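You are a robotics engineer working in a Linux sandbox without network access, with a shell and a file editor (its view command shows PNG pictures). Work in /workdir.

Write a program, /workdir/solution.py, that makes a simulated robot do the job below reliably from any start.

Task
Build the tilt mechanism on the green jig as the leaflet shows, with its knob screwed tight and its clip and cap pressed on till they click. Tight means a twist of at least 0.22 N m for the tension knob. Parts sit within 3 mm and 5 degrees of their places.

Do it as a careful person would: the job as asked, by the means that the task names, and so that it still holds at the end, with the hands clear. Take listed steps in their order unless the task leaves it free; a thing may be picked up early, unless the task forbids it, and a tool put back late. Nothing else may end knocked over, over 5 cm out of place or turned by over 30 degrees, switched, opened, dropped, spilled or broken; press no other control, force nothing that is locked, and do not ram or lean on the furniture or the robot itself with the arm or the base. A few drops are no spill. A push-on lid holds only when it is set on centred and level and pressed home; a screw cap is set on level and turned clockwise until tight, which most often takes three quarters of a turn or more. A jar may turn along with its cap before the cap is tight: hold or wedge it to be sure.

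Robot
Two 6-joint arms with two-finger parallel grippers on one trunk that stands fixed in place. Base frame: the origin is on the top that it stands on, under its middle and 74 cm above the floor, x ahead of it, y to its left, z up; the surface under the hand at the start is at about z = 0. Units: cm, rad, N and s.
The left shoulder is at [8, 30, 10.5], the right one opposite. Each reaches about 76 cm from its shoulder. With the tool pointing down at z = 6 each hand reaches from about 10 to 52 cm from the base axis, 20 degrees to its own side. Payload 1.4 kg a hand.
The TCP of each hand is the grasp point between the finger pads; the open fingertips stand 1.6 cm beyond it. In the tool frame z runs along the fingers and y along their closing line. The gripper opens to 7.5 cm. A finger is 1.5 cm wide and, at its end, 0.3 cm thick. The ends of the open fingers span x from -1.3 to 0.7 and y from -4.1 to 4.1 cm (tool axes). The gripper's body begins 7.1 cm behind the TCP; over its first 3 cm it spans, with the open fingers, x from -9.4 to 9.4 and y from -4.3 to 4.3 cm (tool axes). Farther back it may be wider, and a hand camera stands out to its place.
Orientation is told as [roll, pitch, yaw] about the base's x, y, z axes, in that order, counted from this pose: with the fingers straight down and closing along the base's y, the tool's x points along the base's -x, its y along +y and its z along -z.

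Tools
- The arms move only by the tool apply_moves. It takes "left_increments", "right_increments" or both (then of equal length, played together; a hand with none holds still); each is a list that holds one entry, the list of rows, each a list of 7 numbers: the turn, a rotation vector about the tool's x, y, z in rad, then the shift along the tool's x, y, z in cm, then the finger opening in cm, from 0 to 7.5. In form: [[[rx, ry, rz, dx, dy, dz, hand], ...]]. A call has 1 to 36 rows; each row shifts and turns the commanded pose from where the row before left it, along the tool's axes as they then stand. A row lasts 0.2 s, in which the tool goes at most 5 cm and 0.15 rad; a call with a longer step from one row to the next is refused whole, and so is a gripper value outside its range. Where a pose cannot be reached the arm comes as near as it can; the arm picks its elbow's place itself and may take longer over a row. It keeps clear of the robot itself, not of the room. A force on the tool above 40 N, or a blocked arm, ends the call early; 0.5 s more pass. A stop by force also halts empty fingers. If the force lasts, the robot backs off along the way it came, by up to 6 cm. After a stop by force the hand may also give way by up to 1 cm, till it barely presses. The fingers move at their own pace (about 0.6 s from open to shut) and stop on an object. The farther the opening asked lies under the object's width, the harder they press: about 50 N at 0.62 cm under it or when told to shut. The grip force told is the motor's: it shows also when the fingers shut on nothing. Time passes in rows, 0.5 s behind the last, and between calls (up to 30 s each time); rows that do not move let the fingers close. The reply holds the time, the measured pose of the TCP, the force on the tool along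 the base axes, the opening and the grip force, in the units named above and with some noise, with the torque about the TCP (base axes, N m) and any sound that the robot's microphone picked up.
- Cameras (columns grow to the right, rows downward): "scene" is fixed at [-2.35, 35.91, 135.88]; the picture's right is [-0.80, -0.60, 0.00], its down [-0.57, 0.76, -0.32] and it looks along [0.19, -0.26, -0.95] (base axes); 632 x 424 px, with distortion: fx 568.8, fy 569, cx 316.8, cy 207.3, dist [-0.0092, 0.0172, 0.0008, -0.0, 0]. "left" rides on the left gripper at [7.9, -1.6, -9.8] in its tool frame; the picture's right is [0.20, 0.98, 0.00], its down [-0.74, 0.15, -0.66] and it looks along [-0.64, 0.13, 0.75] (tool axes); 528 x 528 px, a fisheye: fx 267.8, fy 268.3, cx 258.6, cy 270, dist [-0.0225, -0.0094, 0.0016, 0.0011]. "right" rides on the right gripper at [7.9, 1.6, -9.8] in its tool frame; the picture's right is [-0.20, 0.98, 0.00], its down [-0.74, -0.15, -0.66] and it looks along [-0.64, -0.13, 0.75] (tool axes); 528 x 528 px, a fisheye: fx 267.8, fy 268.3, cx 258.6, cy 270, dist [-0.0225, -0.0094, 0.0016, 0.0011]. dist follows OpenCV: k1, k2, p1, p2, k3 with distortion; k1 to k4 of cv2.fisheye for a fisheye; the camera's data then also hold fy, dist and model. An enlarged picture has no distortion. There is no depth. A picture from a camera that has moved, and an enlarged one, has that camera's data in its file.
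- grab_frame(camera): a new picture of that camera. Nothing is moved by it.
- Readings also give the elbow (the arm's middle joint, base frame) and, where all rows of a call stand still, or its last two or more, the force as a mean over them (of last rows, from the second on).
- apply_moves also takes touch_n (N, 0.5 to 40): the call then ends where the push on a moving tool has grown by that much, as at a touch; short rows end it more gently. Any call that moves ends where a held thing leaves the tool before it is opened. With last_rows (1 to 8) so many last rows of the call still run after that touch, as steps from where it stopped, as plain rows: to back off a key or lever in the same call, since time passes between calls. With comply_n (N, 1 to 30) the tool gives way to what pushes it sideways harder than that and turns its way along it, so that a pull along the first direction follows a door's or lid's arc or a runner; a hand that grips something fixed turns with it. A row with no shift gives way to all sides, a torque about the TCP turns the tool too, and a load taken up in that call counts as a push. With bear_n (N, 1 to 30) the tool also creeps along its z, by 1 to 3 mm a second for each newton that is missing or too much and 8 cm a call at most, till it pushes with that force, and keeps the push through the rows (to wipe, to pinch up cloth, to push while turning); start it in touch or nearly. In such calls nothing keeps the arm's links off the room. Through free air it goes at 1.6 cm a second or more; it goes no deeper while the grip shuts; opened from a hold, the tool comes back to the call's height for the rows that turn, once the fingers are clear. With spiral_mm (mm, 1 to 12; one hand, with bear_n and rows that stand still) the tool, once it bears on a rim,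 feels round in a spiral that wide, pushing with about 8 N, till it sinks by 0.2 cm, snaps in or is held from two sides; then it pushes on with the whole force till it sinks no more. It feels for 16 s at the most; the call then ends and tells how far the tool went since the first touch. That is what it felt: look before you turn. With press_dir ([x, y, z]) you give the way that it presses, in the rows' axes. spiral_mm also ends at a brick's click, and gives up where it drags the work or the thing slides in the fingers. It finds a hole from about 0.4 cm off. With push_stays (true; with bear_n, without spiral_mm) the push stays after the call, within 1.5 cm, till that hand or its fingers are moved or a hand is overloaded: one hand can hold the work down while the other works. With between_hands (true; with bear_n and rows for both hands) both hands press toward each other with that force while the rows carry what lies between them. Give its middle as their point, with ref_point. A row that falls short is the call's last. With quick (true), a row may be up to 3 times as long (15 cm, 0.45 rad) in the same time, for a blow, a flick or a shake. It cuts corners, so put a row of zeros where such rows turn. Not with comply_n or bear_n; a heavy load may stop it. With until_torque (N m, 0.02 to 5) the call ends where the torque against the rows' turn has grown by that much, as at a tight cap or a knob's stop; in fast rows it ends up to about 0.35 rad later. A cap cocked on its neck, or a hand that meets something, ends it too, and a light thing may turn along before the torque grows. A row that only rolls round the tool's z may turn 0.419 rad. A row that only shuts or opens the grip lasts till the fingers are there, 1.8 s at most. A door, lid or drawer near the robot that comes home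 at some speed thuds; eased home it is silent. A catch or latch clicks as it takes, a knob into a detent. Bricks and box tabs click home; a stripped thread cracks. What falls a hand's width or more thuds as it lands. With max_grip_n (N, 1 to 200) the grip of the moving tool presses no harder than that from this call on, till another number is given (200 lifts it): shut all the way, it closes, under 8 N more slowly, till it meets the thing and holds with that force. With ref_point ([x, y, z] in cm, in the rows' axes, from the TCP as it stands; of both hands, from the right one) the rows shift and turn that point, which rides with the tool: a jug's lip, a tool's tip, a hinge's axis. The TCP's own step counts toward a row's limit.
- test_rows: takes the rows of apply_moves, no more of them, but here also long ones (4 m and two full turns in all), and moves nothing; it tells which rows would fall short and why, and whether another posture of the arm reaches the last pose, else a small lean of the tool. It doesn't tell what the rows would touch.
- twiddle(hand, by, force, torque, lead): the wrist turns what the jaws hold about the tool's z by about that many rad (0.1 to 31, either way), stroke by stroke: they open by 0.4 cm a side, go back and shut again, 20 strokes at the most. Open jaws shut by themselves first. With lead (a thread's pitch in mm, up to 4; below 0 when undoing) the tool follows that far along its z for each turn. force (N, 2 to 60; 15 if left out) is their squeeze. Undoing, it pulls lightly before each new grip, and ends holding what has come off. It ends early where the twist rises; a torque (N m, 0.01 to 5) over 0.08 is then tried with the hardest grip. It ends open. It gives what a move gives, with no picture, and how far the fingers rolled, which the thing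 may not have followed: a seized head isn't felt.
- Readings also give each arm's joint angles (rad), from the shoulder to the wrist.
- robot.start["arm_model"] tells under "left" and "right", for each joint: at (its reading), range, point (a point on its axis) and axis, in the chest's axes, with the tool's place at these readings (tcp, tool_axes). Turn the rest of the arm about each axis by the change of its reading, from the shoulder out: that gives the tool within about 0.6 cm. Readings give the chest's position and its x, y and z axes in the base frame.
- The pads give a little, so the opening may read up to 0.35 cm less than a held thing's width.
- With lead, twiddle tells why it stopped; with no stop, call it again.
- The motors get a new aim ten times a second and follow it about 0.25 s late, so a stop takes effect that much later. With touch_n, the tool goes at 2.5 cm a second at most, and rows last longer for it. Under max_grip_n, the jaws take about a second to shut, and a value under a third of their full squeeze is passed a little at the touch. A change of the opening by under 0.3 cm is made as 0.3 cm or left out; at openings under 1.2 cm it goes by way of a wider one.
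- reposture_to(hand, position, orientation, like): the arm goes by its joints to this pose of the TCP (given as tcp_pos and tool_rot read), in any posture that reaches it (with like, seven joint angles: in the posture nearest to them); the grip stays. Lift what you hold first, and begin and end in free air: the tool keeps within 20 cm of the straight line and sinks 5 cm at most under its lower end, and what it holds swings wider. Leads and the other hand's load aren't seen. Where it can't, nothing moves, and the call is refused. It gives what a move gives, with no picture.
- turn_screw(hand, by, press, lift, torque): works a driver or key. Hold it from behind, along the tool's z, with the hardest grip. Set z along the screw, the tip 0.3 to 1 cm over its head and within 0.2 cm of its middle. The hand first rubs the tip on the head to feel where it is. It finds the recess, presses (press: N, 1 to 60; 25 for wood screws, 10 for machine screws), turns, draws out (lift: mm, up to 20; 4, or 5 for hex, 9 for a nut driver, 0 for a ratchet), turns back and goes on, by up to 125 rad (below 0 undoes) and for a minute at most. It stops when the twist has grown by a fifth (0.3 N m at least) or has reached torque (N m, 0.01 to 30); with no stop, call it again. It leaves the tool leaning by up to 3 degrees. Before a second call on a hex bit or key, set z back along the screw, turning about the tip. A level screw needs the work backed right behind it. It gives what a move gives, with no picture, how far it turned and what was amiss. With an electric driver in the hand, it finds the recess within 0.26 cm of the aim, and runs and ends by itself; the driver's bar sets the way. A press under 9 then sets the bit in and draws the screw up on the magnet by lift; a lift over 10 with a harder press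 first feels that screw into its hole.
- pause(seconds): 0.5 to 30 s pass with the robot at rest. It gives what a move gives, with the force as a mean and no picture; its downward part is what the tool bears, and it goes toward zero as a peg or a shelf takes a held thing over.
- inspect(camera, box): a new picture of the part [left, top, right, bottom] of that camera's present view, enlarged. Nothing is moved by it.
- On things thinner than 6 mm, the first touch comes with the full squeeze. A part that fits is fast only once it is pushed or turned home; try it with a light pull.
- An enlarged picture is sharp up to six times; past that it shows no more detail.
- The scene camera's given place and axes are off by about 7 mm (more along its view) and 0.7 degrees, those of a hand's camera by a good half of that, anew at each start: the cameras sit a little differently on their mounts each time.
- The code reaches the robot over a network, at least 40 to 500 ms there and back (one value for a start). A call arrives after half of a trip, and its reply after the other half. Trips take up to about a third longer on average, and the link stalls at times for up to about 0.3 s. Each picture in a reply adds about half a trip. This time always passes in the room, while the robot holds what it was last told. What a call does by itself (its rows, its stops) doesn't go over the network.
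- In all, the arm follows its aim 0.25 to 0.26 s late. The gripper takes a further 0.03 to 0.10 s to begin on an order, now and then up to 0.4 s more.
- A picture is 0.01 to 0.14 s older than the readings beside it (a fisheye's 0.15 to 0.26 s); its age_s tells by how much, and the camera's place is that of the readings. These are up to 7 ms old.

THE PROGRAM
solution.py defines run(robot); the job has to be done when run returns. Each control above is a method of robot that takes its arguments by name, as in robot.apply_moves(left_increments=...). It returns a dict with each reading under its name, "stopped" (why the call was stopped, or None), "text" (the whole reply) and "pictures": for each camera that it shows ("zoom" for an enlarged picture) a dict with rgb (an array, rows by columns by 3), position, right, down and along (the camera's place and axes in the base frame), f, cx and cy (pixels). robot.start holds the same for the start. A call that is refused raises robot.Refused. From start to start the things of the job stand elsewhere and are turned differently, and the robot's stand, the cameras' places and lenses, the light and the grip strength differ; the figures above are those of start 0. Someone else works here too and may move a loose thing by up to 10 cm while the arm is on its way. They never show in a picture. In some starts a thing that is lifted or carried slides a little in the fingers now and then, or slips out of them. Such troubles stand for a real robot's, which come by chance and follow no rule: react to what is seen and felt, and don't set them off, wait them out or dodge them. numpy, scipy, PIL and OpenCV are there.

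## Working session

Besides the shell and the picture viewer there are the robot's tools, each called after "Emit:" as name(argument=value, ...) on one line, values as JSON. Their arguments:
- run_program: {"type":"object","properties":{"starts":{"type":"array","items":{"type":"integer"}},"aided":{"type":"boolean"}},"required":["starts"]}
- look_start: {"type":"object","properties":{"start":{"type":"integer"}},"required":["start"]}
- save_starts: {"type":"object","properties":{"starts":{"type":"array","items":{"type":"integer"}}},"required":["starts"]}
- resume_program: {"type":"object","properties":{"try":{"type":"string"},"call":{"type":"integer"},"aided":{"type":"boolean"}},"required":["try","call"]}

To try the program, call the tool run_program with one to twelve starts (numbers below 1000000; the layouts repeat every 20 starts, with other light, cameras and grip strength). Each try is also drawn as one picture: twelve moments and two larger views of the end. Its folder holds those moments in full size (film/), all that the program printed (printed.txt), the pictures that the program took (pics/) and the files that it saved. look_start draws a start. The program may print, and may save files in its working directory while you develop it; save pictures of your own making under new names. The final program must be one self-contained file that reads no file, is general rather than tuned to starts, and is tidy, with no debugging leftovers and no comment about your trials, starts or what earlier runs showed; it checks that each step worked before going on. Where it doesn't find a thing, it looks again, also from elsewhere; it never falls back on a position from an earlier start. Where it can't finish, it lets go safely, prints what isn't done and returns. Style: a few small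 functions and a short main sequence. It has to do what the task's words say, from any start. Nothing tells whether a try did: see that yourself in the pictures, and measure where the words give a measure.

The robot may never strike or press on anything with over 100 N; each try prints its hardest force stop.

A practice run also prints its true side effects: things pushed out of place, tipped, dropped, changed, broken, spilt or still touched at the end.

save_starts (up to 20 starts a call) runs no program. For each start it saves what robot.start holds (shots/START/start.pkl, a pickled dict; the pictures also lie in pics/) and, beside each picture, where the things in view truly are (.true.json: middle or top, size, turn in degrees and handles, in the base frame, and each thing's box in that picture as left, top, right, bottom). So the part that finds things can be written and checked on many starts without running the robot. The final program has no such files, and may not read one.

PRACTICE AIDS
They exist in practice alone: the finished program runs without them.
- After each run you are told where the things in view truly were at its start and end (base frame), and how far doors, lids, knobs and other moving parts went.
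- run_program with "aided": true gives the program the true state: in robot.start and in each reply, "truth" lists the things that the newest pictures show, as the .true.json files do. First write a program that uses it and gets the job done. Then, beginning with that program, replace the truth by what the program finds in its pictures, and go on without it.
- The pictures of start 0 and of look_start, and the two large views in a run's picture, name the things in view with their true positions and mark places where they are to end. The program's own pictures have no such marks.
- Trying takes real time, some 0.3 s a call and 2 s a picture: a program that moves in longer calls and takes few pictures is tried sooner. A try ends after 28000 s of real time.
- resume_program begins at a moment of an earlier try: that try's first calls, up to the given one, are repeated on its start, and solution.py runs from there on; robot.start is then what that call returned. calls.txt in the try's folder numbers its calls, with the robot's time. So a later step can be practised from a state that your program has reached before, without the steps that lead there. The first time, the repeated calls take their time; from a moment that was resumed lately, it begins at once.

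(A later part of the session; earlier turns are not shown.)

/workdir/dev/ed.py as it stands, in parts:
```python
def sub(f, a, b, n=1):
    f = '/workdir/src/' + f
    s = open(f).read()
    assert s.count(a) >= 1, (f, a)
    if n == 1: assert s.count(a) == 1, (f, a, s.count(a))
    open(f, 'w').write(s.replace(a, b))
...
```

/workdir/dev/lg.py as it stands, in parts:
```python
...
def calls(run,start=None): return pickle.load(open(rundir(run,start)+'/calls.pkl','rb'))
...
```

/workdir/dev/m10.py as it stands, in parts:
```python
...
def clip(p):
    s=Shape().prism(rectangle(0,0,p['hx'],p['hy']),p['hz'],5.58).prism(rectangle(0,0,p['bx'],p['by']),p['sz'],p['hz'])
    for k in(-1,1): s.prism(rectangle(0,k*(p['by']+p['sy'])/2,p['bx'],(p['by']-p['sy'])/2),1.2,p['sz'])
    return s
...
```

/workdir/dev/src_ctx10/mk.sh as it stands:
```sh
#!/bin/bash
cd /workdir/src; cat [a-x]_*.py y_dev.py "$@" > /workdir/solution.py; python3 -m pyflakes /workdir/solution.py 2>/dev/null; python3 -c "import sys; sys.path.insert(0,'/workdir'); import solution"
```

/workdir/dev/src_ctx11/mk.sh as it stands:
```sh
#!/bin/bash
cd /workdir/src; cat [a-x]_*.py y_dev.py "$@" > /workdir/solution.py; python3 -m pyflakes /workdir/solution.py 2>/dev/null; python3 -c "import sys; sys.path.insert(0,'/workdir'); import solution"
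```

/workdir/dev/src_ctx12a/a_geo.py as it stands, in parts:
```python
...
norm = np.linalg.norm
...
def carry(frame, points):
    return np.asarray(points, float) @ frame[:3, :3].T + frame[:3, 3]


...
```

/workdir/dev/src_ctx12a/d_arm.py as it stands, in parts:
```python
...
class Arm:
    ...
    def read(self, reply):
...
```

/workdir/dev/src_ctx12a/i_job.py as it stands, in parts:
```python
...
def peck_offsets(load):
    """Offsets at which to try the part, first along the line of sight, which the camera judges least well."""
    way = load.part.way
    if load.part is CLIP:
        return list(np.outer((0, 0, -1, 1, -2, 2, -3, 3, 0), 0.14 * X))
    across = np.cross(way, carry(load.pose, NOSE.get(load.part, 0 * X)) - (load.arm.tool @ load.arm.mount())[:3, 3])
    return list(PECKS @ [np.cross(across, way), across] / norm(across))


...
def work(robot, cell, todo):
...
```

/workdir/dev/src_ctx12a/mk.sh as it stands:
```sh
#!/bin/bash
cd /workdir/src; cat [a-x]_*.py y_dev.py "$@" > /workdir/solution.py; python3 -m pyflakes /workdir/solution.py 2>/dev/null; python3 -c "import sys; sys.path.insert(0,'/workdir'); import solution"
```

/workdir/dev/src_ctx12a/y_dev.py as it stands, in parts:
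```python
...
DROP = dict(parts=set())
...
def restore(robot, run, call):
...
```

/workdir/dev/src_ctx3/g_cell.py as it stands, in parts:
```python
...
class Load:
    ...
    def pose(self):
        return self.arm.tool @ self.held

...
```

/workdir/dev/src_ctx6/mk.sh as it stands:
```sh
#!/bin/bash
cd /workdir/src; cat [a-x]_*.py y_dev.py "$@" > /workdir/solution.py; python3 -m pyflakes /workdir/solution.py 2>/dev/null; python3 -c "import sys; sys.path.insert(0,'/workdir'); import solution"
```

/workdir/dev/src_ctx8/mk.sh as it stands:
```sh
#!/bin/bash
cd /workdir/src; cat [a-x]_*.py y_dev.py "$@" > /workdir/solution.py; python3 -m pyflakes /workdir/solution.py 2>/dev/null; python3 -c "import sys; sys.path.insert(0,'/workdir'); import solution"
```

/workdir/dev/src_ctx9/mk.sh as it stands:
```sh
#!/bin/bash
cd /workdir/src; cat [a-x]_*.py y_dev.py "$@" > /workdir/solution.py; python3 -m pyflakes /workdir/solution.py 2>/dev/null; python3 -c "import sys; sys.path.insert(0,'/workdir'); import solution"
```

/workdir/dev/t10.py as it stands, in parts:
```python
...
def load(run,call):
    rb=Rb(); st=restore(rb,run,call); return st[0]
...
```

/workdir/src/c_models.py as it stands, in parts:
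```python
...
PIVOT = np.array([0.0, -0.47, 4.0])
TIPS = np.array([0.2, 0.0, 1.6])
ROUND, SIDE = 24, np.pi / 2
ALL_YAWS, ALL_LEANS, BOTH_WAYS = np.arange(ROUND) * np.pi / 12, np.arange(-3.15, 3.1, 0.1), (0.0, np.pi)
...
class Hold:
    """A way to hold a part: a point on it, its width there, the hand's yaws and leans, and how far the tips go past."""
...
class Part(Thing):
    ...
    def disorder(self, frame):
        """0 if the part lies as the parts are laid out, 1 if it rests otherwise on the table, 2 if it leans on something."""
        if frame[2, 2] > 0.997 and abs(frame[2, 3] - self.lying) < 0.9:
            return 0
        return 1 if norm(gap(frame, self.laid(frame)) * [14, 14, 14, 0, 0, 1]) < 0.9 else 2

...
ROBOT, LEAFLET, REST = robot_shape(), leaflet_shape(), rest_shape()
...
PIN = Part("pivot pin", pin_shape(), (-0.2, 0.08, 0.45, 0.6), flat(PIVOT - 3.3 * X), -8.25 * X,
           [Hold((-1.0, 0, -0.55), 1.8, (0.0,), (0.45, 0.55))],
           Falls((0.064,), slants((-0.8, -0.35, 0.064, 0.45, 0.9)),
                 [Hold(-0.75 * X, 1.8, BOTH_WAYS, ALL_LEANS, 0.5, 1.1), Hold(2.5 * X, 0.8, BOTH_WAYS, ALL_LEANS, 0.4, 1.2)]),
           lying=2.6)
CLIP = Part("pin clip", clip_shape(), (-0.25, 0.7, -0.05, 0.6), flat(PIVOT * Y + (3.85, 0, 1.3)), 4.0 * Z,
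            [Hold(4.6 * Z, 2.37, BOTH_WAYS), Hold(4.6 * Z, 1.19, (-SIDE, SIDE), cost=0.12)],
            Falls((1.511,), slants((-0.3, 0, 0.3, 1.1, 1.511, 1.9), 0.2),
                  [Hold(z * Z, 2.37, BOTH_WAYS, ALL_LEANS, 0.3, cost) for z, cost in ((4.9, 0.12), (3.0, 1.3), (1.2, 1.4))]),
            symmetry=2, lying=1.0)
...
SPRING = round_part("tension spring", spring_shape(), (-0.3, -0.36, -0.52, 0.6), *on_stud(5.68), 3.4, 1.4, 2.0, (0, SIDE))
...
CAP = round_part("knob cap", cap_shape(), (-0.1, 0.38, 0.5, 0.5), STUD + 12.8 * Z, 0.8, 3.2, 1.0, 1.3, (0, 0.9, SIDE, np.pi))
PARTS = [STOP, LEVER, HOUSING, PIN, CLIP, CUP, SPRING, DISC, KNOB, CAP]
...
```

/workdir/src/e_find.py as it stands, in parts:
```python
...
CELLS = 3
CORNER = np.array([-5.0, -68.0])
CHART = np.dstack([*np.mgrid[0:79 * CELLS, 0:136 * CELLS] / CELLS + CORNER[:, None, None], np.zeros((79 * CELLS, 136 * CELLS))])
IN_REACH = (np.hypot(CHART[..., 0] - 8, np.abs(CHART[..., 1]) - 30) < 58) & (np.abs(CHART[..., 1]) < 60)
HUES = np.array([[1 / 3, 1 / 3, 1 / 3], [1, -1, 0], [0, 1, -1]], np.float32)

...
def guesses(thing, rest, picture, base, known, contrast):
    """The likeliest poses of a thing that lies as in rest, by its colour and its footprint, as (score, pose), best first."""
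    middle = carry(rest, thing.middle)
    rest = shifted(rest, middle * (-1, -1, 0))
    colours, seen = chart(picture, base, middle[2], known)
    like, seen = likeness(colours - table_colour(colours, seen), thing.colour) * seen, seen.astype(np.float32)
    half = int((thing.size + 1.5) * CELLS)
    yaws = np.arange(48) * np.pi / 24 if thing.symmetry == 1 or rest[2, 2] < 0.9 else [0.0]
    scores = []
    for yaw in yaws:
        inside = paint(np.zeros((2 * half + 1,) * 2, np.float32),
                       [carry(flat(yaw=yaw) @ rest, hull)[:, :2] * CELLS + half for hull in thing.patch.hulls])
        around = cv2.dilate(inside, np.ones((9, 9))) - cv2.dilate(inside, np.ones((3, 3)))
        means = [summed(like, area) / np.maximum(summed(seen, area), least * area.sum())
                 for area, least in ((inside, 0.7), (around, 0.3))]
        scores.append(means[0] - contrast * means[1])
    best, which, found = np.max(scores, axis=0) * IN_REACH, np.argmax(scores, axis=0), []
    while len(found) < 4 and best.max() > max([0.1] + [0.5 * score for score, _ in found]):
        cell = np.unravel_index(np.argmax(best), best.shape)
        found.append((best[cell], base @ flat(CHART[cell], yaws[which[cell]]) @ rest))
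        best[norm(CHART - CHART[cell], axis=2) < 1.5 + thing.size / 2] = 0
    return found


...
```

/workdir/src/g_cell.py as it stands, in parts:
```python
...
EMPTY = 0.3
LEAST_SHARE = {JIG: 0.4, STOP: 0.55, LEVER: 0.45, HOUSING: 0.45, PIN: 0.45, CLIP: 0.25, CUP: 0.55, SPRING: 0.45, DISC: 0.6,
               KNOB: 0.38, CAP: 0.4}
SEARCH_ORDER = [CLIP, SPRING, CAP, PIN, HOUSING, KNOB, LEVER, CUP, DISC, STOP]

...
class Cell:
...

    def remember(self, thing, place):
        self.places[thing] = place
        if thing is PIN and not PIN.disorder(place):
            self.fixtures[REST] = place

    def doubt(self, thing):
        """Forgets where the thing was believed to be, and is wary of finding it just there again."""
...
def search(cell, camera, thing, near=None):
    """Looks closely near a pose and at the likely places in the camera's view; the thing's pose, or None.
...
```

```bash
cd /workdir/src; PYTHONPATH=/workdir/dev python3 - <<'EOF'
from ed import *
sub('c_models.py','Hold(4.6 * Z, 1.19, (-SIDE, SIDE), cost=0.12)','Hold(4.6 * Z, 1.19, (-SIDE, SIDE), cost=0.22)')
sub('i_job.py','''        return list(np.outer((0, 0, -1, 1, -2, 2, -3, 3, 0), 0.14 * X))''',
'''        return list(np.outer((0, 0, -1, 1, -2, 2, -3, 3, 0), 0.14 * X if load.hold.width > 2 else 0.25 * Y))''')
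sub('g_cell.py','CLIP: 0.25,','CLIP: 0.5,')
sub('g_cell.py','SEARCH_ORDER = [CLIP, SPRING, CAP, PIN,','SEARCH_ORDER = [PIN, CLIP, SPRING, CAP,')
sub('g_cell.py','''    def remember(self, thing, place):
        self.places[thing] = place
        if thing is PIN and not PIN.disorder(place):
            self.fixtures[REST] = place
''','''    def remember(self, thing, place):
        """Notes where a thing is; the pin in its rest also tells where to look for the clip."""
        self.places[thing] = place
        if thing is PIN and PIN not in self.fallen:
            self.fixtures[REST], self.places[CLIP] = place, place @ pose(SLOT)
''')
sub('c_models.py','''TIPS = np.array([0.2, 0.0, 1.6])
''','''SLOT = np.array([3.53, -4.82, -1.6])
TIPS = np.array([0.2, 0.0, 1.6])
''')
sub('e_find.py','''CORNER = np.array([-5.0, -68.0])
CHART = np.dstack([*np.mgrid[0:79 * CELLS, 0:136 * CELLS] / CELLS + CORNER[:, None, None], np.zeros((79 * CELLS, 136 * CELLS))])
IN_REACH = (np.hypot(CHART[..., 0] - 8, np.abs(CHART[..., 1]) - 30) < 58) & (np.abs(CHART[..., 1]) < 60)
''','''CORNER = np.array([-5.0, -82.0])
CHART = np.dstack([*np.mgrid[0:79 * CELLS, 0:164 * CELLS] / CELLS + CORNER[:, None, None], np.zeros((79 * CELLS, 164 * CELLS))])
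IN_REACH = np.hypot(CHART[..., 0] - 8, np.abs(CHART[..., 1]) - 30) < 58
TABLE_SIDE = 63
''')
sub('e_find.py','''    best, which, found = np.max(scores, axis=0) * IN_REACH, np.argmax(scores, axis=0), []
''','''    on_table = np.abs(carry(base, CHART)[..., 1]) < TABLE_SIDE
    best, which, found = np.max(scores, axis=0) * IN_REACH * on_table, np.argmax(scores, axis=0), []
''')
EOF
./mk.sh z_all.py; cat z_drop.py z_late.py z_res.py z_survey.py; grep -n "CHECKPOINT height lever$" ../runs/037_start250/notes.txt
```

```text
def job(robot):
    seed = 1 + int(robot.start['pictures']['scene']['rgb'].sum())
    DROP.clear(); DROP.update(rng=np.random.default_rng(seed), late=0.3, early=0.6, last=14)
    DROP['parts'] = [p for p in PARTS if DROP['rng'].random() < (0.25 if p in (LEVER, HOUSING) else 0.4)]
    note('DROPS', [p.name for p in DROP['parts']])
    work(robot, Cell(robot), list(PARTS))

def job(robot):
    seed = 1 + int(robot.start['pictures']['scene']['rgb'].sum())
    DROP.clear(); DROP.update(rng=np.random.default_rng(seed), late=0.55, early=0.7, last=6, parts=[LEVER, HOUSING, HOUSING])
    work(robot, Cell(robot), PARTS[:3])

def job(robot):
    cell, = restore(robot, '035_start224', 411)
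    load = cell.load
    insert(cell, load)
    load.arm.glide(load.arm.tool)
    let_go(cell)
    confirm(cell, load)
    work(robot, cell, PARTS[5:6])
def job(robot):
    cell = Cell(robot)
    survey(cell)
    print('missing', [p.name for p in PARTS if p not in cell.places], [(p.name, judge(p, T)) for p, T in cell.places.items() if p is not JIG and not judge(p, T).startswith('RIGHT')])
85: 148 CHECKPOINT height lever
```

```bash
cd /workdir/src; cat > z_res.py <<'EOF'

def job(robot):
    cell, = restore(robot, '037_start250', 148)
    work(robot, cell, PARTS[1:2])
EOF
./mk.sh z_res.py
```

```text
(no output)
```

Emit:
resume_program(try="037_start250", call=148)

```text
start 250: the program ran to its end; ended at 286 s after 106 calls; force stops 0; side effects: none; picture: runs/038_start250/film.png
truly, at the start (base frame, cm): rubber stop middle [22.7, 30.0, 0.7], turned -92.0 degrees; height lever middle [49.1, 53.2, 0.7], turned 77.0 degrees; rocker housing middle [50.3, 40.9, 2.6], turned 8.0 degrees; pivot pin middle [44.5, -15.7, 2.6], turned -112.0 degrees; spring cup middle [34.3, -33.9, 0.6], turned -102.0 degrees; tension spring middle [21.7, -13.2, 2.0], turned 133.0 degrees; thrust disc middle [22.8, 8.6, 0.5], turned -171.0 degrees; pin clip middle [42.8, -20.3, 3.8], turned -112.0 degrees; tension knob middle [59.3, -19.4, 1.5], turned 76.0 degrees; knob cap middle [24.8, 15.6, 0.9], turned -63.0 degrees; pin rest middle [43.7, -18.1, 1.4], turned -112.0 degrees; mounting plate middle [41.4, 8.0, 6.6], turned -90.0 degrees; stock box middle [68.9, -38.0, 5.0], turned -92.0 degrees; tilt mechanism leaflet middle [65.7, 11.1, 13.3], turned -91.0 degrees; stock box middle [69.9, 55.0, 4.5], turned -87.0 degrees
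truly, at the end (base frame, cm): rubber stop middle [41.4, 15.4, 2.0], turned -150.0 degrees; height lever middle [35.9, 12.0, 2.0], turned -90.0 degrees; rocker housing middle [50.3, 40.9, 2.6], turned 8.0 degrees; pivot pin middle [44.5, -15.7, 2.6], turned -112.0 degrees; spring cup middle [34.3, -33.9, 0.6], turned -102.0 degrees; tension spring middle [21.7, -13.2, 2.0], turned 133.0 degrees; thrust disc middle [22.8, 8.6, 0.5], turned -171.0 degrees; pin clip middle [42.8, -20.3, 3.8], turned -112.0 degrees; tension knob middle [59.3, -19.4, 1.5], turned 76.0 degrees; knob cap middle [24.8, 15.6, 0.9], turned -63.0 degrees
```

```bash
cd /workdir/src; ./mk.sh z_survey.py
```

```text
(no output)
```

Emit:
run_program(starts=[262,265,266,267,268,269,273,274,275,277,279,270], aided=true)

```text
start 262: the program ran to its end; ended at 37 s after 33 calls; force stops 0; side effects: none; picture: runs/039_start262/film.png
truly, at the start (base frame, cm): rubber stop middle [41.9, 25.4, 0.7], turned 79.0 degrees; height lever middle [37.0, 49.8, 0.7], turned 147.0 degrees; rocker housing middle [33.2, 32.7, 2.6], turned 7.0 degrees; pivot pin middle [25.0, -1.7, 2.6], turned -102.0 degrees; spring cup middle [47.9, -9.5, 0.6], turned 15.0 degrees; tension spring middle [38.2, -15.2, 2.0], turned 67.0 degrees; thrust disc middle [56.1, -19.6, 0.5], turned -110.0 degrees; pin clip middle [24.1, -6.4, 3.8], turned -102.0 degrees; tension knob middle [40.7, -28.7, 1.5], turned 121.0 degrees; knob cap middle [55.7, 40.1, 0.9], turned 6.0 degrees; mounting plate middle [41.4, 8.0, 6.6], turned -90.0 degrees; stock box middle [68.9, -38.0, 5.0], turned -92.0 degrees; pin rest middle [24.6, -4.1, 1.4], turned -102.0 degrees; tilt mechanism leaflet middle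 [63.6, 6.0, 13.3], turned -87.0 degrees; stock box middle [69.9, 55.0, 4.5], turned -87.0 degrees
truly, at the end (base frame, cm): rubber stop middle [41.9, 25.4, 0.7], turned 79.0 degrees; height lever middle [37.0, 49.8, 0.7], turned 147.0 degrees; rocker housing middle [33.2, 32.7, 2.6], turned 7.0 degrees; pivot pin middle [25.0, -1.7, 2.6], turned -102.0 degrees; spring cup middle [47.9, -9.5, 0.6], turned 15.0 degrees; tension spring middle [38.2, -15.2, 2.0], turned 67.0 degrees; thrust disc middle [56.1, -19.6, 0.5], turned -110.0 degrees; pin clip middle [24.1, -6.4, 3.8], turned -102.0 degrees; tension knob middle [40.7, -28.7, 1.5], turned 121.0 degrees; knob cap middle [55.7, 40.1, 0.9], turned 6.0 degrees
missing [] []

start 265: the program ran to its end; ended at 29 s after 28 calls; force stops 0; side effects: none; picture: runs/039_start265/film.png
truly, at the start (base frame, cm): rubber stop middle [29.2, 19.1, 0.7], turned -41.0 degrees; height lever middle [41.5, 44.1, 0.7], turned -74.0 degrees; rocker housing middle [21.9, 26.5, 2.6], turned 86.0 degrees; pivot pin middle [39.4, -3.9, 2.6], turned -91.0 degrees; spring cup middle [48.3, -10.1, 0.6], turned 8.0 degrees; tension spring middle [27.7, -8.0, 2.0], turned -85.0 degrees; thrust disc middle [28.2, -30.7, 0.5], turned 8.0 degrees; pin clip middle [39.4, -8.7, 3.8], turned -91.0 degrees; tension knob middle [21.9, -2.1, 1.5], turned 91.0 degrees; knob cap middle [43.1, 32.3, 0.9], turned -33.0 degrees; mounting plate middle [41.4, 13.0, 6.6], turned -90.0 degrees; tilt mechanism leaflet middle [63.6, 26.1, 13.3], turned -86.0 degrees; pin rest middle [39.5, -6.3, 1.4], turned -91.0 degrees; stock box middle [68.9, -33.0, 5.0], turned -92.0 degrees; stock box middle [69.9, 60.0,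 4.5], turned -87.0 degrees
truly, at the end (base frame, cm): rubber stop middle [29.2, 19.1, 0.7], turned -41.0 degrees; height lever middle [41.5, 44.1, 0.7], turned -74.0 degrees; rocker housing middle [21.9, 26.5, 2.6], turned 86.0 degrees; pivot pin middle [39.4, -3.9, 2.6], turned -91.0 degrees; spring cup middle [48.3, -10.1, 0.6], turned 8.0 degrees; tension spring middle [27.7, -8.0, 2.0], turned -85.0 degrees; thrust disc middle [28.2, -30.7, 0.5], turned 8.0 degrees; pin clip middle [39.4, -8.7, 3.8], turned -91.0 degrees; tension knob middle [21.9, -2.1, 1.5], turned 91.0 degrees; knob cap middle [43.1, 32.3, 0.9], turned -33.0 degrees
missing [] []

start 266: the program ran to its end; ended at 26 s after 27 calls; force stops 0; side effects: none; picture: runs/039_start266/film.png
truly, at the start (base frame, cm): rubber stop middle [22.2, 9.6, 0.7], turned 127.0 degrees; height lever middle [52.6, 48.8, 0.7], turned -148.0 degrees; rocker housing middle [44.7, 32.3, 2.6], turned 164.0 degrees; pivot pin middle [34.5, -10.1, 2.6], turned -76.0 degrees; spring cup middle [15.0, -2.2, 0.6], turned -149.0 degrees; tension spring middle [43.0, -23.4, 2.0], turned 15.0 degrees; thrust disc middle [24.8, -31.0, 0.5], turned -169.0 degrees; pin clip middle [35.8, -14.8, 3.8], turned -76.0 degrees; tension knob middle [42.2, -33.3, 1.5], turned 119.0 degrees; knob cap middle [23.5, 24.5, 0.9], turned -125.0 degrees; pin rest middle [35.2, -12.4, 1.4], turned -76.0 degrees; mounting plate middle [41.4, 8.0, 6.6], turned -90.0 degrees; stock box middle [68.9, -38.0, 5.0], turned -92.0 degrees; tilt mechanism leaflet middle [66.2, 5.8, 13.3], turned -91.0 degrees; stock box middle [69.9, 55.0, 4.5], turned -87.0 degrees
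truly, at the end (base frame, cm): rubber stop middle [22.2, 9.6, 0.7], turned 127.0 degrees; height lever middle [52.6, 48.8, 0.7], turned -148.0 degrees; rocker housing middle [44.7, 32.3, 2.6], turned 164.0 degrees; pivot pin middle [34.5, -10.1, 2.6], turned -76.0 degrees; spring cup middle [15.0, -2.2, 0.6], turned -149.0 degrees; tension spring middle [43.0, -23.4, 2.0], turned 15.0 degrees; thrust disc middle [24.8, -31.0, 0.5], turned -169.0 degrees; pin clip middle [35.8, -14.8, 3.8], turned -76.0 degrees; tension knob middle [42.2, -33.3, 1.5], turned 119.0 degrees; knob cap middle [23.5, 24.5, 0.9], turned -125.0 degrees
missing [] []

start 267: the program ran to its end; ended at 20 s after 26 calls; force stops 0; side effects: none; picture: runs/039_start267/film.png
truly, at the start (base frame, cm): rubber stop middle [24.9, 17.1, 0.7], turned 97.0 degrees; height lever middle [32.2, 27.4, 0.7], turned 171.0 degrees; rocker housing middle [43.5, 25.8, 2.6], turned -107.0 degrees; pivot pin middle [39.6, -19.9, 2.6], turned -77.0 degrees; spring cup middle [23.6, -28.8, 0.6], turned 15.0 degrees; tension spring middle [50.0, -19.8, 2.0], turned -150.0 degrees; thrust disc middle [32.4, -38.0, 0.5], turned 1.0 degrees; pin clip middle [40.8, -24.6, 3.8], turned -77.0 degrees; tension knob middle [23.1, 1.1, 1.5], turned 161.0 degrees; knob cap middle [16.5, 28.2, 0.9], turned 89.0 degrees; pin rest middle [40.3, -22.3, 1.4], turned -77.0 degrees; mounting plate middle [41.4, -2.0, 6.6], turned -90.0 degrees; stock box middle [69.9, 45.0, 4.5], turned -87.0 degrees; stock box middle [68.9, -48.0, 5.0], turned -92.0 degrees; tilt mechanism leaflet middle [66.8, -2.0, 13.3], turned -90.0 degrees
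truly, at the end (base frame, cm): rubber stop middle [24.9, 17.1, 0.7], turned 97.0 degrees; height lever middle [32.2, 27.4, 0.7], turned 171.0 degrees; rocker housing middle [43.5, 25.8, 2.6], turned -107.0 degrees; pivot pin middle [39.6, -19.9, 2.6], turned -77.0 degrees; spring cup middle [23.6, -28.8, 0.6], turned 15.0 degrees; tension spring middle [50.0, -19.8, 2.0], turned -150.0 degrees; thrust disc middle [32.4, -38.0, 0.5], turned 1.0 degrees; pin clip middle [40.8, -24.6, 3.8], turned -77.0 degrees; tension knob middle [23.1, 1.1, 1.5], turned 161.0 degrees; knob cap middle [16.5, 28.2, 0.9], turned 89.0 degrees
missing [] []

start 268: the program ran to its end; ended at 27 s after 27 calls; force stops 0; side effects: none; picture: runs/039_start268/film.png
truly, at the start (base frame, cm): rubber stop middle [31.5, 45.5, 0.7], turned 108.0 degrees; height lever middle [48.4, 39.8, 0.7], turned 151.0 degrees; rocker housing middle [20.9, 11.5, 2.6], turned 123.0 degrees; pivot pin middle [27.9, -3.6, 2.6], turned -84.0 degrees; spring cup middle [15.3, -11.7, 0.6], turned 29.0 degrees; tension spring middle [46.8, -13.2, 2.0], turned 16.0 degrees; thrust disc middle [24.0, -17.8, 0.5], turned -147.0 degrees; pin clip middle [28.6, -8.4, 3.8], turned -84.0 degrees; tension knob middle [39.1, -13.7, 1.5], turned -106.0 degrees; knob cap middle [53.2, 23.9, 0.9], turned 95.0 degrees; mounting plate middle [41.4, 13.0, 6.6], turned -90.0 degrees; pin rest middle [28.3, -6.0, 1.4], turned -84.0 degrees; stock box middle [68.9, -33.0, 5.0], turned -92.0 degrees; tilt mechanism leaflet middle [66.8, 13.0, 13.3], turned -90.0 degrees; stock box middle [69.9, 60.0, 4.5], turned -87.0 degrees
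truly, at the end (base frame, cm): rubber stop middle [31.5, 45.5, 0.7], turned 108.0 degrees; height lever middle [48.4, 39.8, 0.7], turned 151.0 degrees; rocker housing middle [20.9, 11.5, 2.6], turned 123.0 degrees; pivot pin middle [27.9, -3.6, 2.6], turned -84.0 degrees; spring cup middle [15.3, -11.7, 0.6], turned 29.0 degrees; tension spring middle [46.8, -13.2, 2.0], turned 16.0 degrees; thrust disc middle [24.0, -17.8, 0.5], turned -147.0 degrees; pin clip middle [28.6, -8.4, 3.8], turned -84.0 degrees; tension knob middle [39.1, -13.7, 1.5], turned -106.0 degrees; knob cap middle [53.2, 23.9, 0.9], turned 95.0 degrees
missing [] []

start 269: the program ran to its end; ended at 23 s after 29 calls; force stops 0; side effects: none; picture: runs/039_start269/film.png
truly, at the start (base frame, cm): rubber stop middle [36.2, -2.4, 0.7], turned -17.0 degrees; height lever middle [40.5, 52.8, 0.7], turned 143.0 degrees; rocker housing middle [40.1, 31.4, 2.6], turned -5.0 degrees; pivot pin middle [27.1, -2.1, 2.6], turned -118.0 degrees; spring cup middle [20.5, 16.6, 0.6], turned 121.0 degrees; tension spring middle [27.4, -23.9, 2.0], turned 164.0 degrees; thrust disc middle [41.9, -14.5, 0.5], turned 124.0 degrees; pin clip middle [25.0, -6.4, 3.8], turned -118.0 degrees; tension knob middle [50.9, -19.7, 1.5], turned 88.0 degrees; knob cap middle [18.4, 35.2, 0.9], turned 106.0 degrees; mounting plate middle [41.4, 13.0, 6.6], turned -90.0 degrees; tilt mechanism leaflet middle [65.0, 18.3, 13.3], turned -92.0 degrees; stock box middle [68.9, -33.0, 5.0], turned -92.0 degrees; pin rest middle [26.1, -4.3, 1.4], turned -118.0 degrees; stock box middle [69.9, 60.0, 4.5], turned -87.0 degrees
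truly, at the end (base frame, cm): rubber stop middle [36.2, -2.4, 0.7], turned -17.0 degrees; height lever middle [40.5, 52.8, 0.7], turned 143.0 degrees; rocker housing middle [40.1, 31.4, 2.6], turned -5.0 degrees; pivot pin middle [27.1, -2.1, 2.6], turned -118.0 degrees; spring cup middle [20.5, 16.6, 0.6], turned 121.0 degrees; tension spring middle [27.4, -23.9, 2.0], turned 164.0 degrees; thrust disc middle [41.9, -14.5, 0.5], turned 124.0 degrees; pin clip middle [25.0, -6.4, 3.8], turned -118.0 degrees; tension knob middle [50.9, -19.7, 1.5], turned 88.0 degrees; knob cap middle [18.4, 35.2, 0.9], turned 106.0 degrees
missing [] []

start 273: the program ran to its end; ended at 31 s after 28 calls; force stops 0; side effects: none; picture: runs/039_start273/film.png
truly, at the start (base frame, cm): rubber stop middle [34.1, 26.2, 0.7], turned -14.0 degrees; height lever middle [18.3, 42.7, 0.7], turned 71.0 degrees; rocker housing middle [21.5, 31.5, 2.6], turned -10.0 degrees; pivot pin middle [34.9, -13.6, 2.6], turned -64.0 degrees; spring cup middle [22.9, -9.0, 0.6], turned -103.0 degrees; tension spring middle [43.8, -29.6, 2.0], turned 142.0 degrees; thrust disc middle [22.0, -22.9, 0.5], turned -24.0 degrees; pin clip middle [37.2, -17.9, 3.8], turned -64.0 degrees; tension knob middle [22.0, 5.3, 1.5], turned 97.0 degrees; knob cap middle [27.6, 13.3, 0.9], turned -117.0 degrees; pin rest middle [36.1, -15.7, 1.4], turned -64.0 degrees; mounting plate middle [41.4, 8.0, 6.6], turned -90.0 degrees; tilt mechanism leaflet middle [65.4, 11.9, 13.3], turned -92.0 degrees; stock box middle [68.9, -38.0, 5.0], turned -92.0 degrees; stock box middle [69.9, 55.0, 4.5], turned -87.0 degrees
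truly, at the end (base frame, cm): rubber stop middle [34.1, 26.2, 0.7], turned -14.0 degrees; height lever middle [18.3, 42.7, 0.7], turned 71.0 degrees; rocker housing middle [21.5, 31.5, 2.6], turned -10.0 degrees; pivot pin middle [34.9, -13.6, 2.6], turned -64.0 degrees; spring cup middle [22.9, -9.0, 0.6], turned -103.0 degrees; tension spring middle [43.8, -29.6, 2.0], turned 142.0 degrees; thrust disc middle [22.0, -22.9, 0.5], turned -24.0 degrees; pin clip middle [37.2, -17.9, 3.8], turned -64.0 degrees; tension knob middle [22.0, 5.3, 1.5], turned 97.0 degrees; knob cap middle [27.6, 13.3, 0.9], turned -117.0 degrees
missing ['height lever'] []

start 274: the program ran to its end; ended at 31 s after 26 calls; force stops 0; side effects: none; picture: runs/039_start274/film.png
truly, at the start (base frame, cm): rubber stop middle [29.0, 40.7, 0.7], turned -114.0 degrees; height lever middle [41.1, 32.7, 0.7], turned 34.0 degrees; rocker housing middle [12.0, 10.5, 2.6], turned -63.0 degrees; pivot pin middle [36.2, -10.3, 2.6], turned -89.0 degrees; spring cup middle [36.2, -35.9, 0.6], turned -45.0 degrees; tension spring middle [25.4, -5.1, 2.0], turned 54.0 degrees; thrust disc middle [49.6, -20.9, 0.5], turned -45.0 degrees; pin clip middle [36.4, -15.1, 3.8], turned -89.0 degrees; tension knob middle [21.2, -11.7, 1.5], turned -85.0 degrees; knob cap middle [27.7, 50.2, 0.9], turned 99.0 degrees; pin rest middle [36.4, -12.7, 1.4], turned -89.0 degrees; mounting plate middle [41.4, 8.0, 6.6], turned -90.0 degrees; tilt mechanism leaflet middle [66.4, 13.7, 13.3], turned -89.0 degrees; stock box middle [68.9, -38.0, 5.0], turned -92.0 degrees; stock box middle [69.9, 55.0, 4.5], turned -87.0 degrees
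truly, at the end (base frame, cm): rubber stop middle [29.0, 40.7, 0.7], turned -114.0 degrees; height lever middle [41.1, 32.7, 0.7], turned 34.0 degrees; rocker housing middle [12.0, 10.5, 2.6], turned -63.0 degrees; pivot pin middle [36.2, -10.3, 2.6], turned -89.0 degrees; spring cup middle [36.2, -35.9, 0.6], turned -45.0 degrees; tension spring middle [25.4, -5.1, 2.0], turned 54.0 degrees; thrust disc middle [49.6, -20.9, 0.5], turned -45.0 degrees; pin clip middle [36.4, -15.1, 3.8], turned -89.0 degrees; knob cap middle [27.7, 50.2, 0.9], turned 99.0 degrees
missing ['tension spring', 'tension knob'] []

start 275: the program ran to its end; ended at 26 s after 29 calls; force stops 0; side effects: none; picture: runs/039_start275/film.png
truly, at the start (base frame, cm): rubber stop middle [37.7, 26.6, 0.7], turned -56.0 degrees; height lever middle [25.1, 39.6, 0.7], turned -96.0 degrees; rocker housing middle [37.4, 18.4, 2.6], turned -14.0 degrees; pivot pin middle [36.4, -25.0, 2.6], turned -82.0 degrees; spring cup middle [45.7, -23.8, 0.6], turned 75.0 degrees; tension spring middle [24.6, -21.9, 2.0], turned 50.0 degrees; thrust disc middle [23.0, -6.3, 0.5], turned -86.0 degrees; pin clip middle [37.1, -29.8, 3.8], turned -82.0 degrees; tension knob middle [47.8, -33.6, 1.5], turned -62.0 degrees; knob cap middle [15.6, 19.2, 0.9], turned 93.0 degrees; pin rest middle [36.8, -27.4, 1.4], turned -82.0 degrees; mounting plate middle [41.4, -2.0, 6.6], turned -90.0 degrees; stock box middle [69.9, 45.0, 4.5], turned -87.0 degrees; stock box middle [68.9, -48.0, 5.0], turned -92.0 degrees; tilt mechanism leaflet middle [65.1, 1.1, 13.3], turned -90.0 degrees
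truly, at the end (base frame, cm): rubber stop middle [37.7, 26.6, 0.7], turned -56.0 degrees; height lever middle [25.1, 39.6, 0.7], turned -96.0 degrees; rocker housing middle [37.4, 18.4, 2.6], turned -14.0 degrees; pivot pin middle [36.4, -25.0, 2.6], turned -82.0 degrees; spring cup middle [45.7, -23.8, 0.6], turned 75.0 degrees; tension spring middle [24.6, -21.9, 2.0], turned 50.0 degrees; thrust disc middle [23.0, -6.3, 0.5], turned -86.0 degrees; pin clip middle [37.1, -29.8, 3.8], turned -82.0 degrees; tension knob middle [47.8, -33.6, 1.5], turned -62.0 degrees; knob cap middle [15.6, 19.2, 0.9], turned 93.0 degrees; pin rest middle [36.8, -27.4, 1.4], turned -82.0 degrees
missing [] []

start 277: the program ran to its end; ended at 27 s after 28 calls; force stops 0; side effects: none; picture: runs/039_start277/film.png
truly, at the start (base frame, cm): rubber stop middle [24.7, 15.3, 0.7], turned -73.0 degrees; height lever middle [29.1, 38.8, 0.7], turned 46.0 degrees; rocker housing middle [46.7, 43.7, 2.6], turned -100.0 degrees; pivot pin middle [39.3, -14.2, 2.6], turned -96.0 degrees; spring cup middle [32.5, -31.4, 0.6], turned -116.0 degrees; tension spring middle [24.8, -4.8, 2.0], turned -136.0 degrees; thrust disc middle [46.5, -27.9, 0.5], turned 170.0 degrees; pin clip middle [38.9, -19.0, 3.8], turned -96.0 degrees; tension knob middle [9.7, -14.8, 1.5], turned 96.0 degrees; knob cap middle [48.8, 27.2, 0.9], turned -168.0 degrees; pin rest middle [39.2, -16.6, 1.4], turned -96.0 degrees; mounting plate middle [41.4, 8.0, 6.6], turned -90.0 degrees; stock box middle [68.9, -38.0, 5.0], turned -92.0 degrees; tilt mechanism leaflet middle [64.7, 7.7, 13.3], turned -89.0 degrees; stock box middle [69.9, 55.0, 4.5], turned -87.0 degrees
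truly, at the end (base frame, cm): rubber stop middle [24.7, 15.3, 0.7], turned -73.0 degrees; height lever middle [29.1, 38.8, 0.7], turned 46.0 degrees; rocker housing middle [46.7, 43.7, 2.6], turned -100.0 degrees; pivot pin middle [39.3, -14.2, 2.6], turned -96.0 degrees; spring cup middle [32.5, -31.4, 0.6], turned -116.0 degrees; tension spring middle [24.8, -4.8, 2.0], turned -136.0 degrees; thrust disc middle [46.5, -27.9, 0.5], turned 170.0 degrees; pin clip middle [38.9, -19.0, 3.8], turned -96.0 degrees; tension knob middle [9.7, -14.8, 1.5], turned 96.0 degrees; knob cap middle [48.8, 27.2, 0.9], turned -168.0 degrees
missing [] []

start 279: the program ran to its end; ended at 24 s after 35 calls; force stops 0; side effects: none; picture: runs/039_start279/film.png
truly, at the start (base frame, cm): rubber stop middle [28.5, 40.1, 0.7], turned 52.0 degrees; height lever middle [32.1, 51.0, 0.7], turned -137.0 degrees; rocker housing middle [17.1, -0.8, 2.6], turned -166.0 degrees; pivot pin middle [40.6, -14.3, 2.6], turned -88.0 degrees; spring cup middle [51.5, -27.3, 0.6], turned 42.0 degrees; tension spring middle [31.4, -30.1, 2.0], turned 85.0 degrees; thrust disc middle [9.2, -15.6, 0.5], turned 42.0 degrees; pin clip middle [40.9, -19.2, 3.8], turned -88.0 degrees; tension knob middle [28.5, -36.9, 1.5], turned 21.0 degrees; knob cap middle [2.0, 10.7, 0.9], turned 146.0 degrees; pin rest middle [40.8, -16.8, 1.4], turned -88.0 degrees; tilt mechanism leaflet middle [59.8, 14.2, 13.3], turned -92.0 degrees; stock box middle [63.9, -43.0, 5.0], turned -92.0 degrees; mounting plate middle [36.4, 3.0, 6.6], turned -90.0 degrees; stock box middle [64.9, 50.0, 4.5], turned -87.0 degrees
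truly, at the end (base frame, cm): rubber stop middle [28.5, 40.1, 0.7], turned 52.0 degrees; height lever middle [32.1, 51.0, 0.7], turned -137.0 degrees; rocker housing middle [17.1, -0.8, 2.6], turned -166.0 degrees; spring cup middle [51.5, -27.3, 0.6], turned 42.0 degrees; tension spring middle [31.4, -30.1, 2.0], turned 85.0 degrees; thrust disc middle [9.2, -15.6, 0.5], turned 42.0 degrees; pin clip middle [40.9, -19.2, 3.8], turned -88.0 degrees; tension knob middle [28.5, -36.9, 1.5], turned 21.0 degrees; knob cap middle [2.0, 10.7, 0.9], turned 146.0 degrees
missing ['rubber stop', 'height lever', 'pivot pin', 'pin clip'] []

start 270: the program ran to its end; ended at 26 s after 30 calls; force stops 0; side effects: none; picture: runs/039_start270/film.png
truly, at the start (base frame, cm): rubber stop middle [22.7, 30.0, 0.7], turned -92.0 degrees; height lever middle [49.1, 53.2, 0.7], turned 77.0 degrees; rocker housing middle [50.3, 40.9, 2.6], turned 8.0 degrees; pivot pin middle [44.5, -15.7, 2.6], turned -112.0 degrees; spring cup middle [34.3, -33.9, 0.6], turned -102.0 degrees; tension spring middle [21.7, -13.2, 2.0], turned 133.0 degrees; thrust disc middle [22.8, 8.6, 0.5], turned -171.0 degrees; pin clip middle [42.8, -20.3, 3.8], turned -112.0 degrees; tension knob middle [59.3, -19.4, 1.5], turned 76.0 degrees; knob cap middle [24.8, 15.6, 0.9], turned -63.0 degrees; pin rest middle [43.7, -18.1, 1.4], turned -112.0 degrees; mounting plate middle [41.4, 8.0, 6.6], turned -90.0 degrees; stock box middle [68.9, -38.0, 5.0], turned -92.0 degrees; tilt mechanism leaflet middle [65.7, 11.1, 13.3], turned -91.0 degrees; stock box middle [69.9, 55.0, 4.5], turned -87.0 degrees
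truly, at the end (base frame, cm): rubber stop middle [22.7, 30.0, 0.7], turned -92.0 degrees; height lever middle [49.1, 53.2, 0.7], turned 77.0 degrees; rocker housing middle [50.3, 40.9, 2.6], turned 8.0 degrees; pivot pin middle [44.5, -15.7, 2.6], turned -112.0 degrees; spring cup middle [34.3, -33.9, 0.6], turned -102.0 degrees; tension spring middle [21.7, -13.2, 2.0], turned 133.0 degrees; thrust disc middle [22.8, 8.6, 0.5], turned -171.0 degrees; pin clip middle [42.8, -20.3, 3.8], turned -112.0 degrees; tension knob middle [59.3, -19.4, 1.5], turned 76.0 degrees; knob cap middle [24.8, 15.6, 0.9], turned -63.0 degrees
missing [] []
```

```bash
cd /workdir/src; cat > z_clip.py <<'EOF'

def job(robot):
    import glob
    for d in sorted(glob.glob('/workdir/runs/037_start*')):
        call = int(re.search(r'(\d+) CHECKPOINT pin clip\n', open(d + '/notes.txt').read())[1])
        row = re.search(rf'^ *{call}\b.*', open(d + '/calls.txt').read(), re.M)
        last = _pk.load(open(d + '/calls.pkl', 'rb'))[1][call - 1][2]
        if last.get('pictures') and robot.start.get('pictures'):
            a, b = (next(iter(x['pictures'].values())) for x in (last, robot.start))
            if norm(np.subtract(a['position'], b['position'])) < 0.05: break
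    else: raise SystemError
    cell, = restore(robot, d.split('/')[-1], call)
    cell.places[CLIP] = cell.fixtures[REST] @ pose(SLOT)
    DROP.clear(); DROP.update(rng=np.random.default_rng(call + SEED), late=0.3, early=0.6, last=12, parts=[CLIP])
    work(robot, cell, [CLIP])
SEED = 0
EOF
./mk.sh z_clip.py; cd ../runs; grep "CHECKPOINT pin clip$" 037*/notes.txt; grep -m2 "^ *37[0-9]" 037_start251/calls.txt
```

```text
037_start240/notes.txt: 380 CHECKPOINT pin clip
037_start241/notes.txt: 393 CHECKPOINT pin clip
037_start243/notes.txt: 454 CHECKPOINT pin clip
037_start244/notes.txt: 388 CHECKPOINT pin clip
037_start249/notes.txt: 449 CHECKPOINT pin clip
037_start250/notes.txt: 964 CHECKPOINT pin clip
037_start251/notes.txt: 370 CHECKPOINT pin clip
037_start252/notes.txt: 393 CHECKPOINT pin clip
037_start256/notes.txt: 558 CHECKPOINT pin clip
037_start258/notes.txt: 464 CHECKPOINT pin clip
370 478.0 s inspect
371 486.5 s apply_moves
```

```bash
cd /workdir/src; ls -la; cat z_clip.py; cat mk.sh; wc -l *.py
```

```text
total 168
drwxr-xr-x 2 agent agent  4096 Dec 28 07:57 .
drwxr-xr-x 9 agent agent  4096 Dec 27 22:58 ..
-rw-r--r-- 1 agent agent  2773 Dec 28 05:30 a_geo.py
-rw-r--r-- 1 agent agent 17875 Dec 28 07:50 b_vis.py
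-rw-r--r-- 1 agent agent 15607 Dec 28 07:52 c_models.py
-rw-r--r-- 1 agent agent 12697 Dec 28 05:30 d_arm.py
-rw-r--r-- 1 agent agent  9458 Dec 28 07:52 e_find.py
-rw-r--r-- 1 agent agent 12013 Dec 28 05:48 f_plan.py
-rw-r--r-- 1 agent agent   682 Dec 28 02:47 final.py
-rw-r--r-- 1 agent agent 11378 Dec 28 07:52 g_cell.py
-rw-r--r-- 1 agent agent 11057 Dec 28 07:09 h_hand.py
-rw-r--r-- 1 agent agent 10861 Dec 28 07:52 i_job.py
-rwxr-xr-x 1 agent agent   208 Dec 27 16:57 mk.sh
-rw-r--r-- 1 agent agent  7798 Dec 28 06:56 y_dev.py
-rw-r--r-- 1 agent agent    58 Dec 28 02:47 z_all.py
-rw-r--r-- 1 agent agent   855 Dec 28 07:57 z_clip.py
-rw-r--r-- 1 agent agent   375 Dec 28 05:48 z_drop.py
-rw-r--r-- 1 agent agent   249 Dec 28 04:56 z_late.py
-rw-r--r-- 1 agent agent  1040 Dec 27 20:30 z_probe.py
-rw-r--r-- 1 agent agent    99 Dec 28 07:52 z_res.py
-rw-r--r-- 1 agent agent   239 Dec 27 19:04 z_survey.py

def job(robot):
    import glob
    for d in sorted(glob.glob('/workdir/runs/037_start*')):
        call = int(re.search(r'(\d+) CHECKPOINT pin clip\n', open(d + '/notes.txt').read())[1])
        row = re.search(rf'^ *{call}\b.*', open(d + '/calls.txt').read(), re.M)
        last = _pk.load(open(d + '/calls.pkl', 'rb'))[1][call - 1][2]
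        if last.get('pictures') and robot.start.get('pictures'):
            a, b = (next(iter(x['pictures'].values())) for x in (last, robot.start))
            if norm(np.subtract(a['position'], b['position'])) < 0.05: break
    else: raise SystemError
    cell, = restore(robot, d.split('/')[-1], call)
    cell.places[CLIP] = cell.fixtures[REST] @ pose(SLOT)
    DROP.clear(); DROP.update(rng=np.random.default_rng(call + SEED), late=0.3, early=0.6, last=12, parts=[CLIP])
    work(robot, cell, [CLIP])
SEED = 0
#!/bin/bash
cd /workdir/src; cat [a-x]_*.py y_dev.py "$@" > /workdir/solution.py; python3 -m pyflakes /workdir/solution.py 2>/dev/null; python3 -c "import sys; sys.path.insert(0,'/workdir'); import solution"
   103 a_geo.py
   349 b_vis.py
   288 c_models.py
   235 d_arm.py
   163 e_find.py
   226 f_plan.py
    15 final.py
   253 g_cell.py
   234 h_hand.py
   258 i_job.py
   129 y_dev.py
     2 z_all.py
    16 z_clip.py
     7 z_drop.py
     5 z_late.py
    18 z_probe.py
     4 z_res.py
     4 z_survey.py
  2309 total
```

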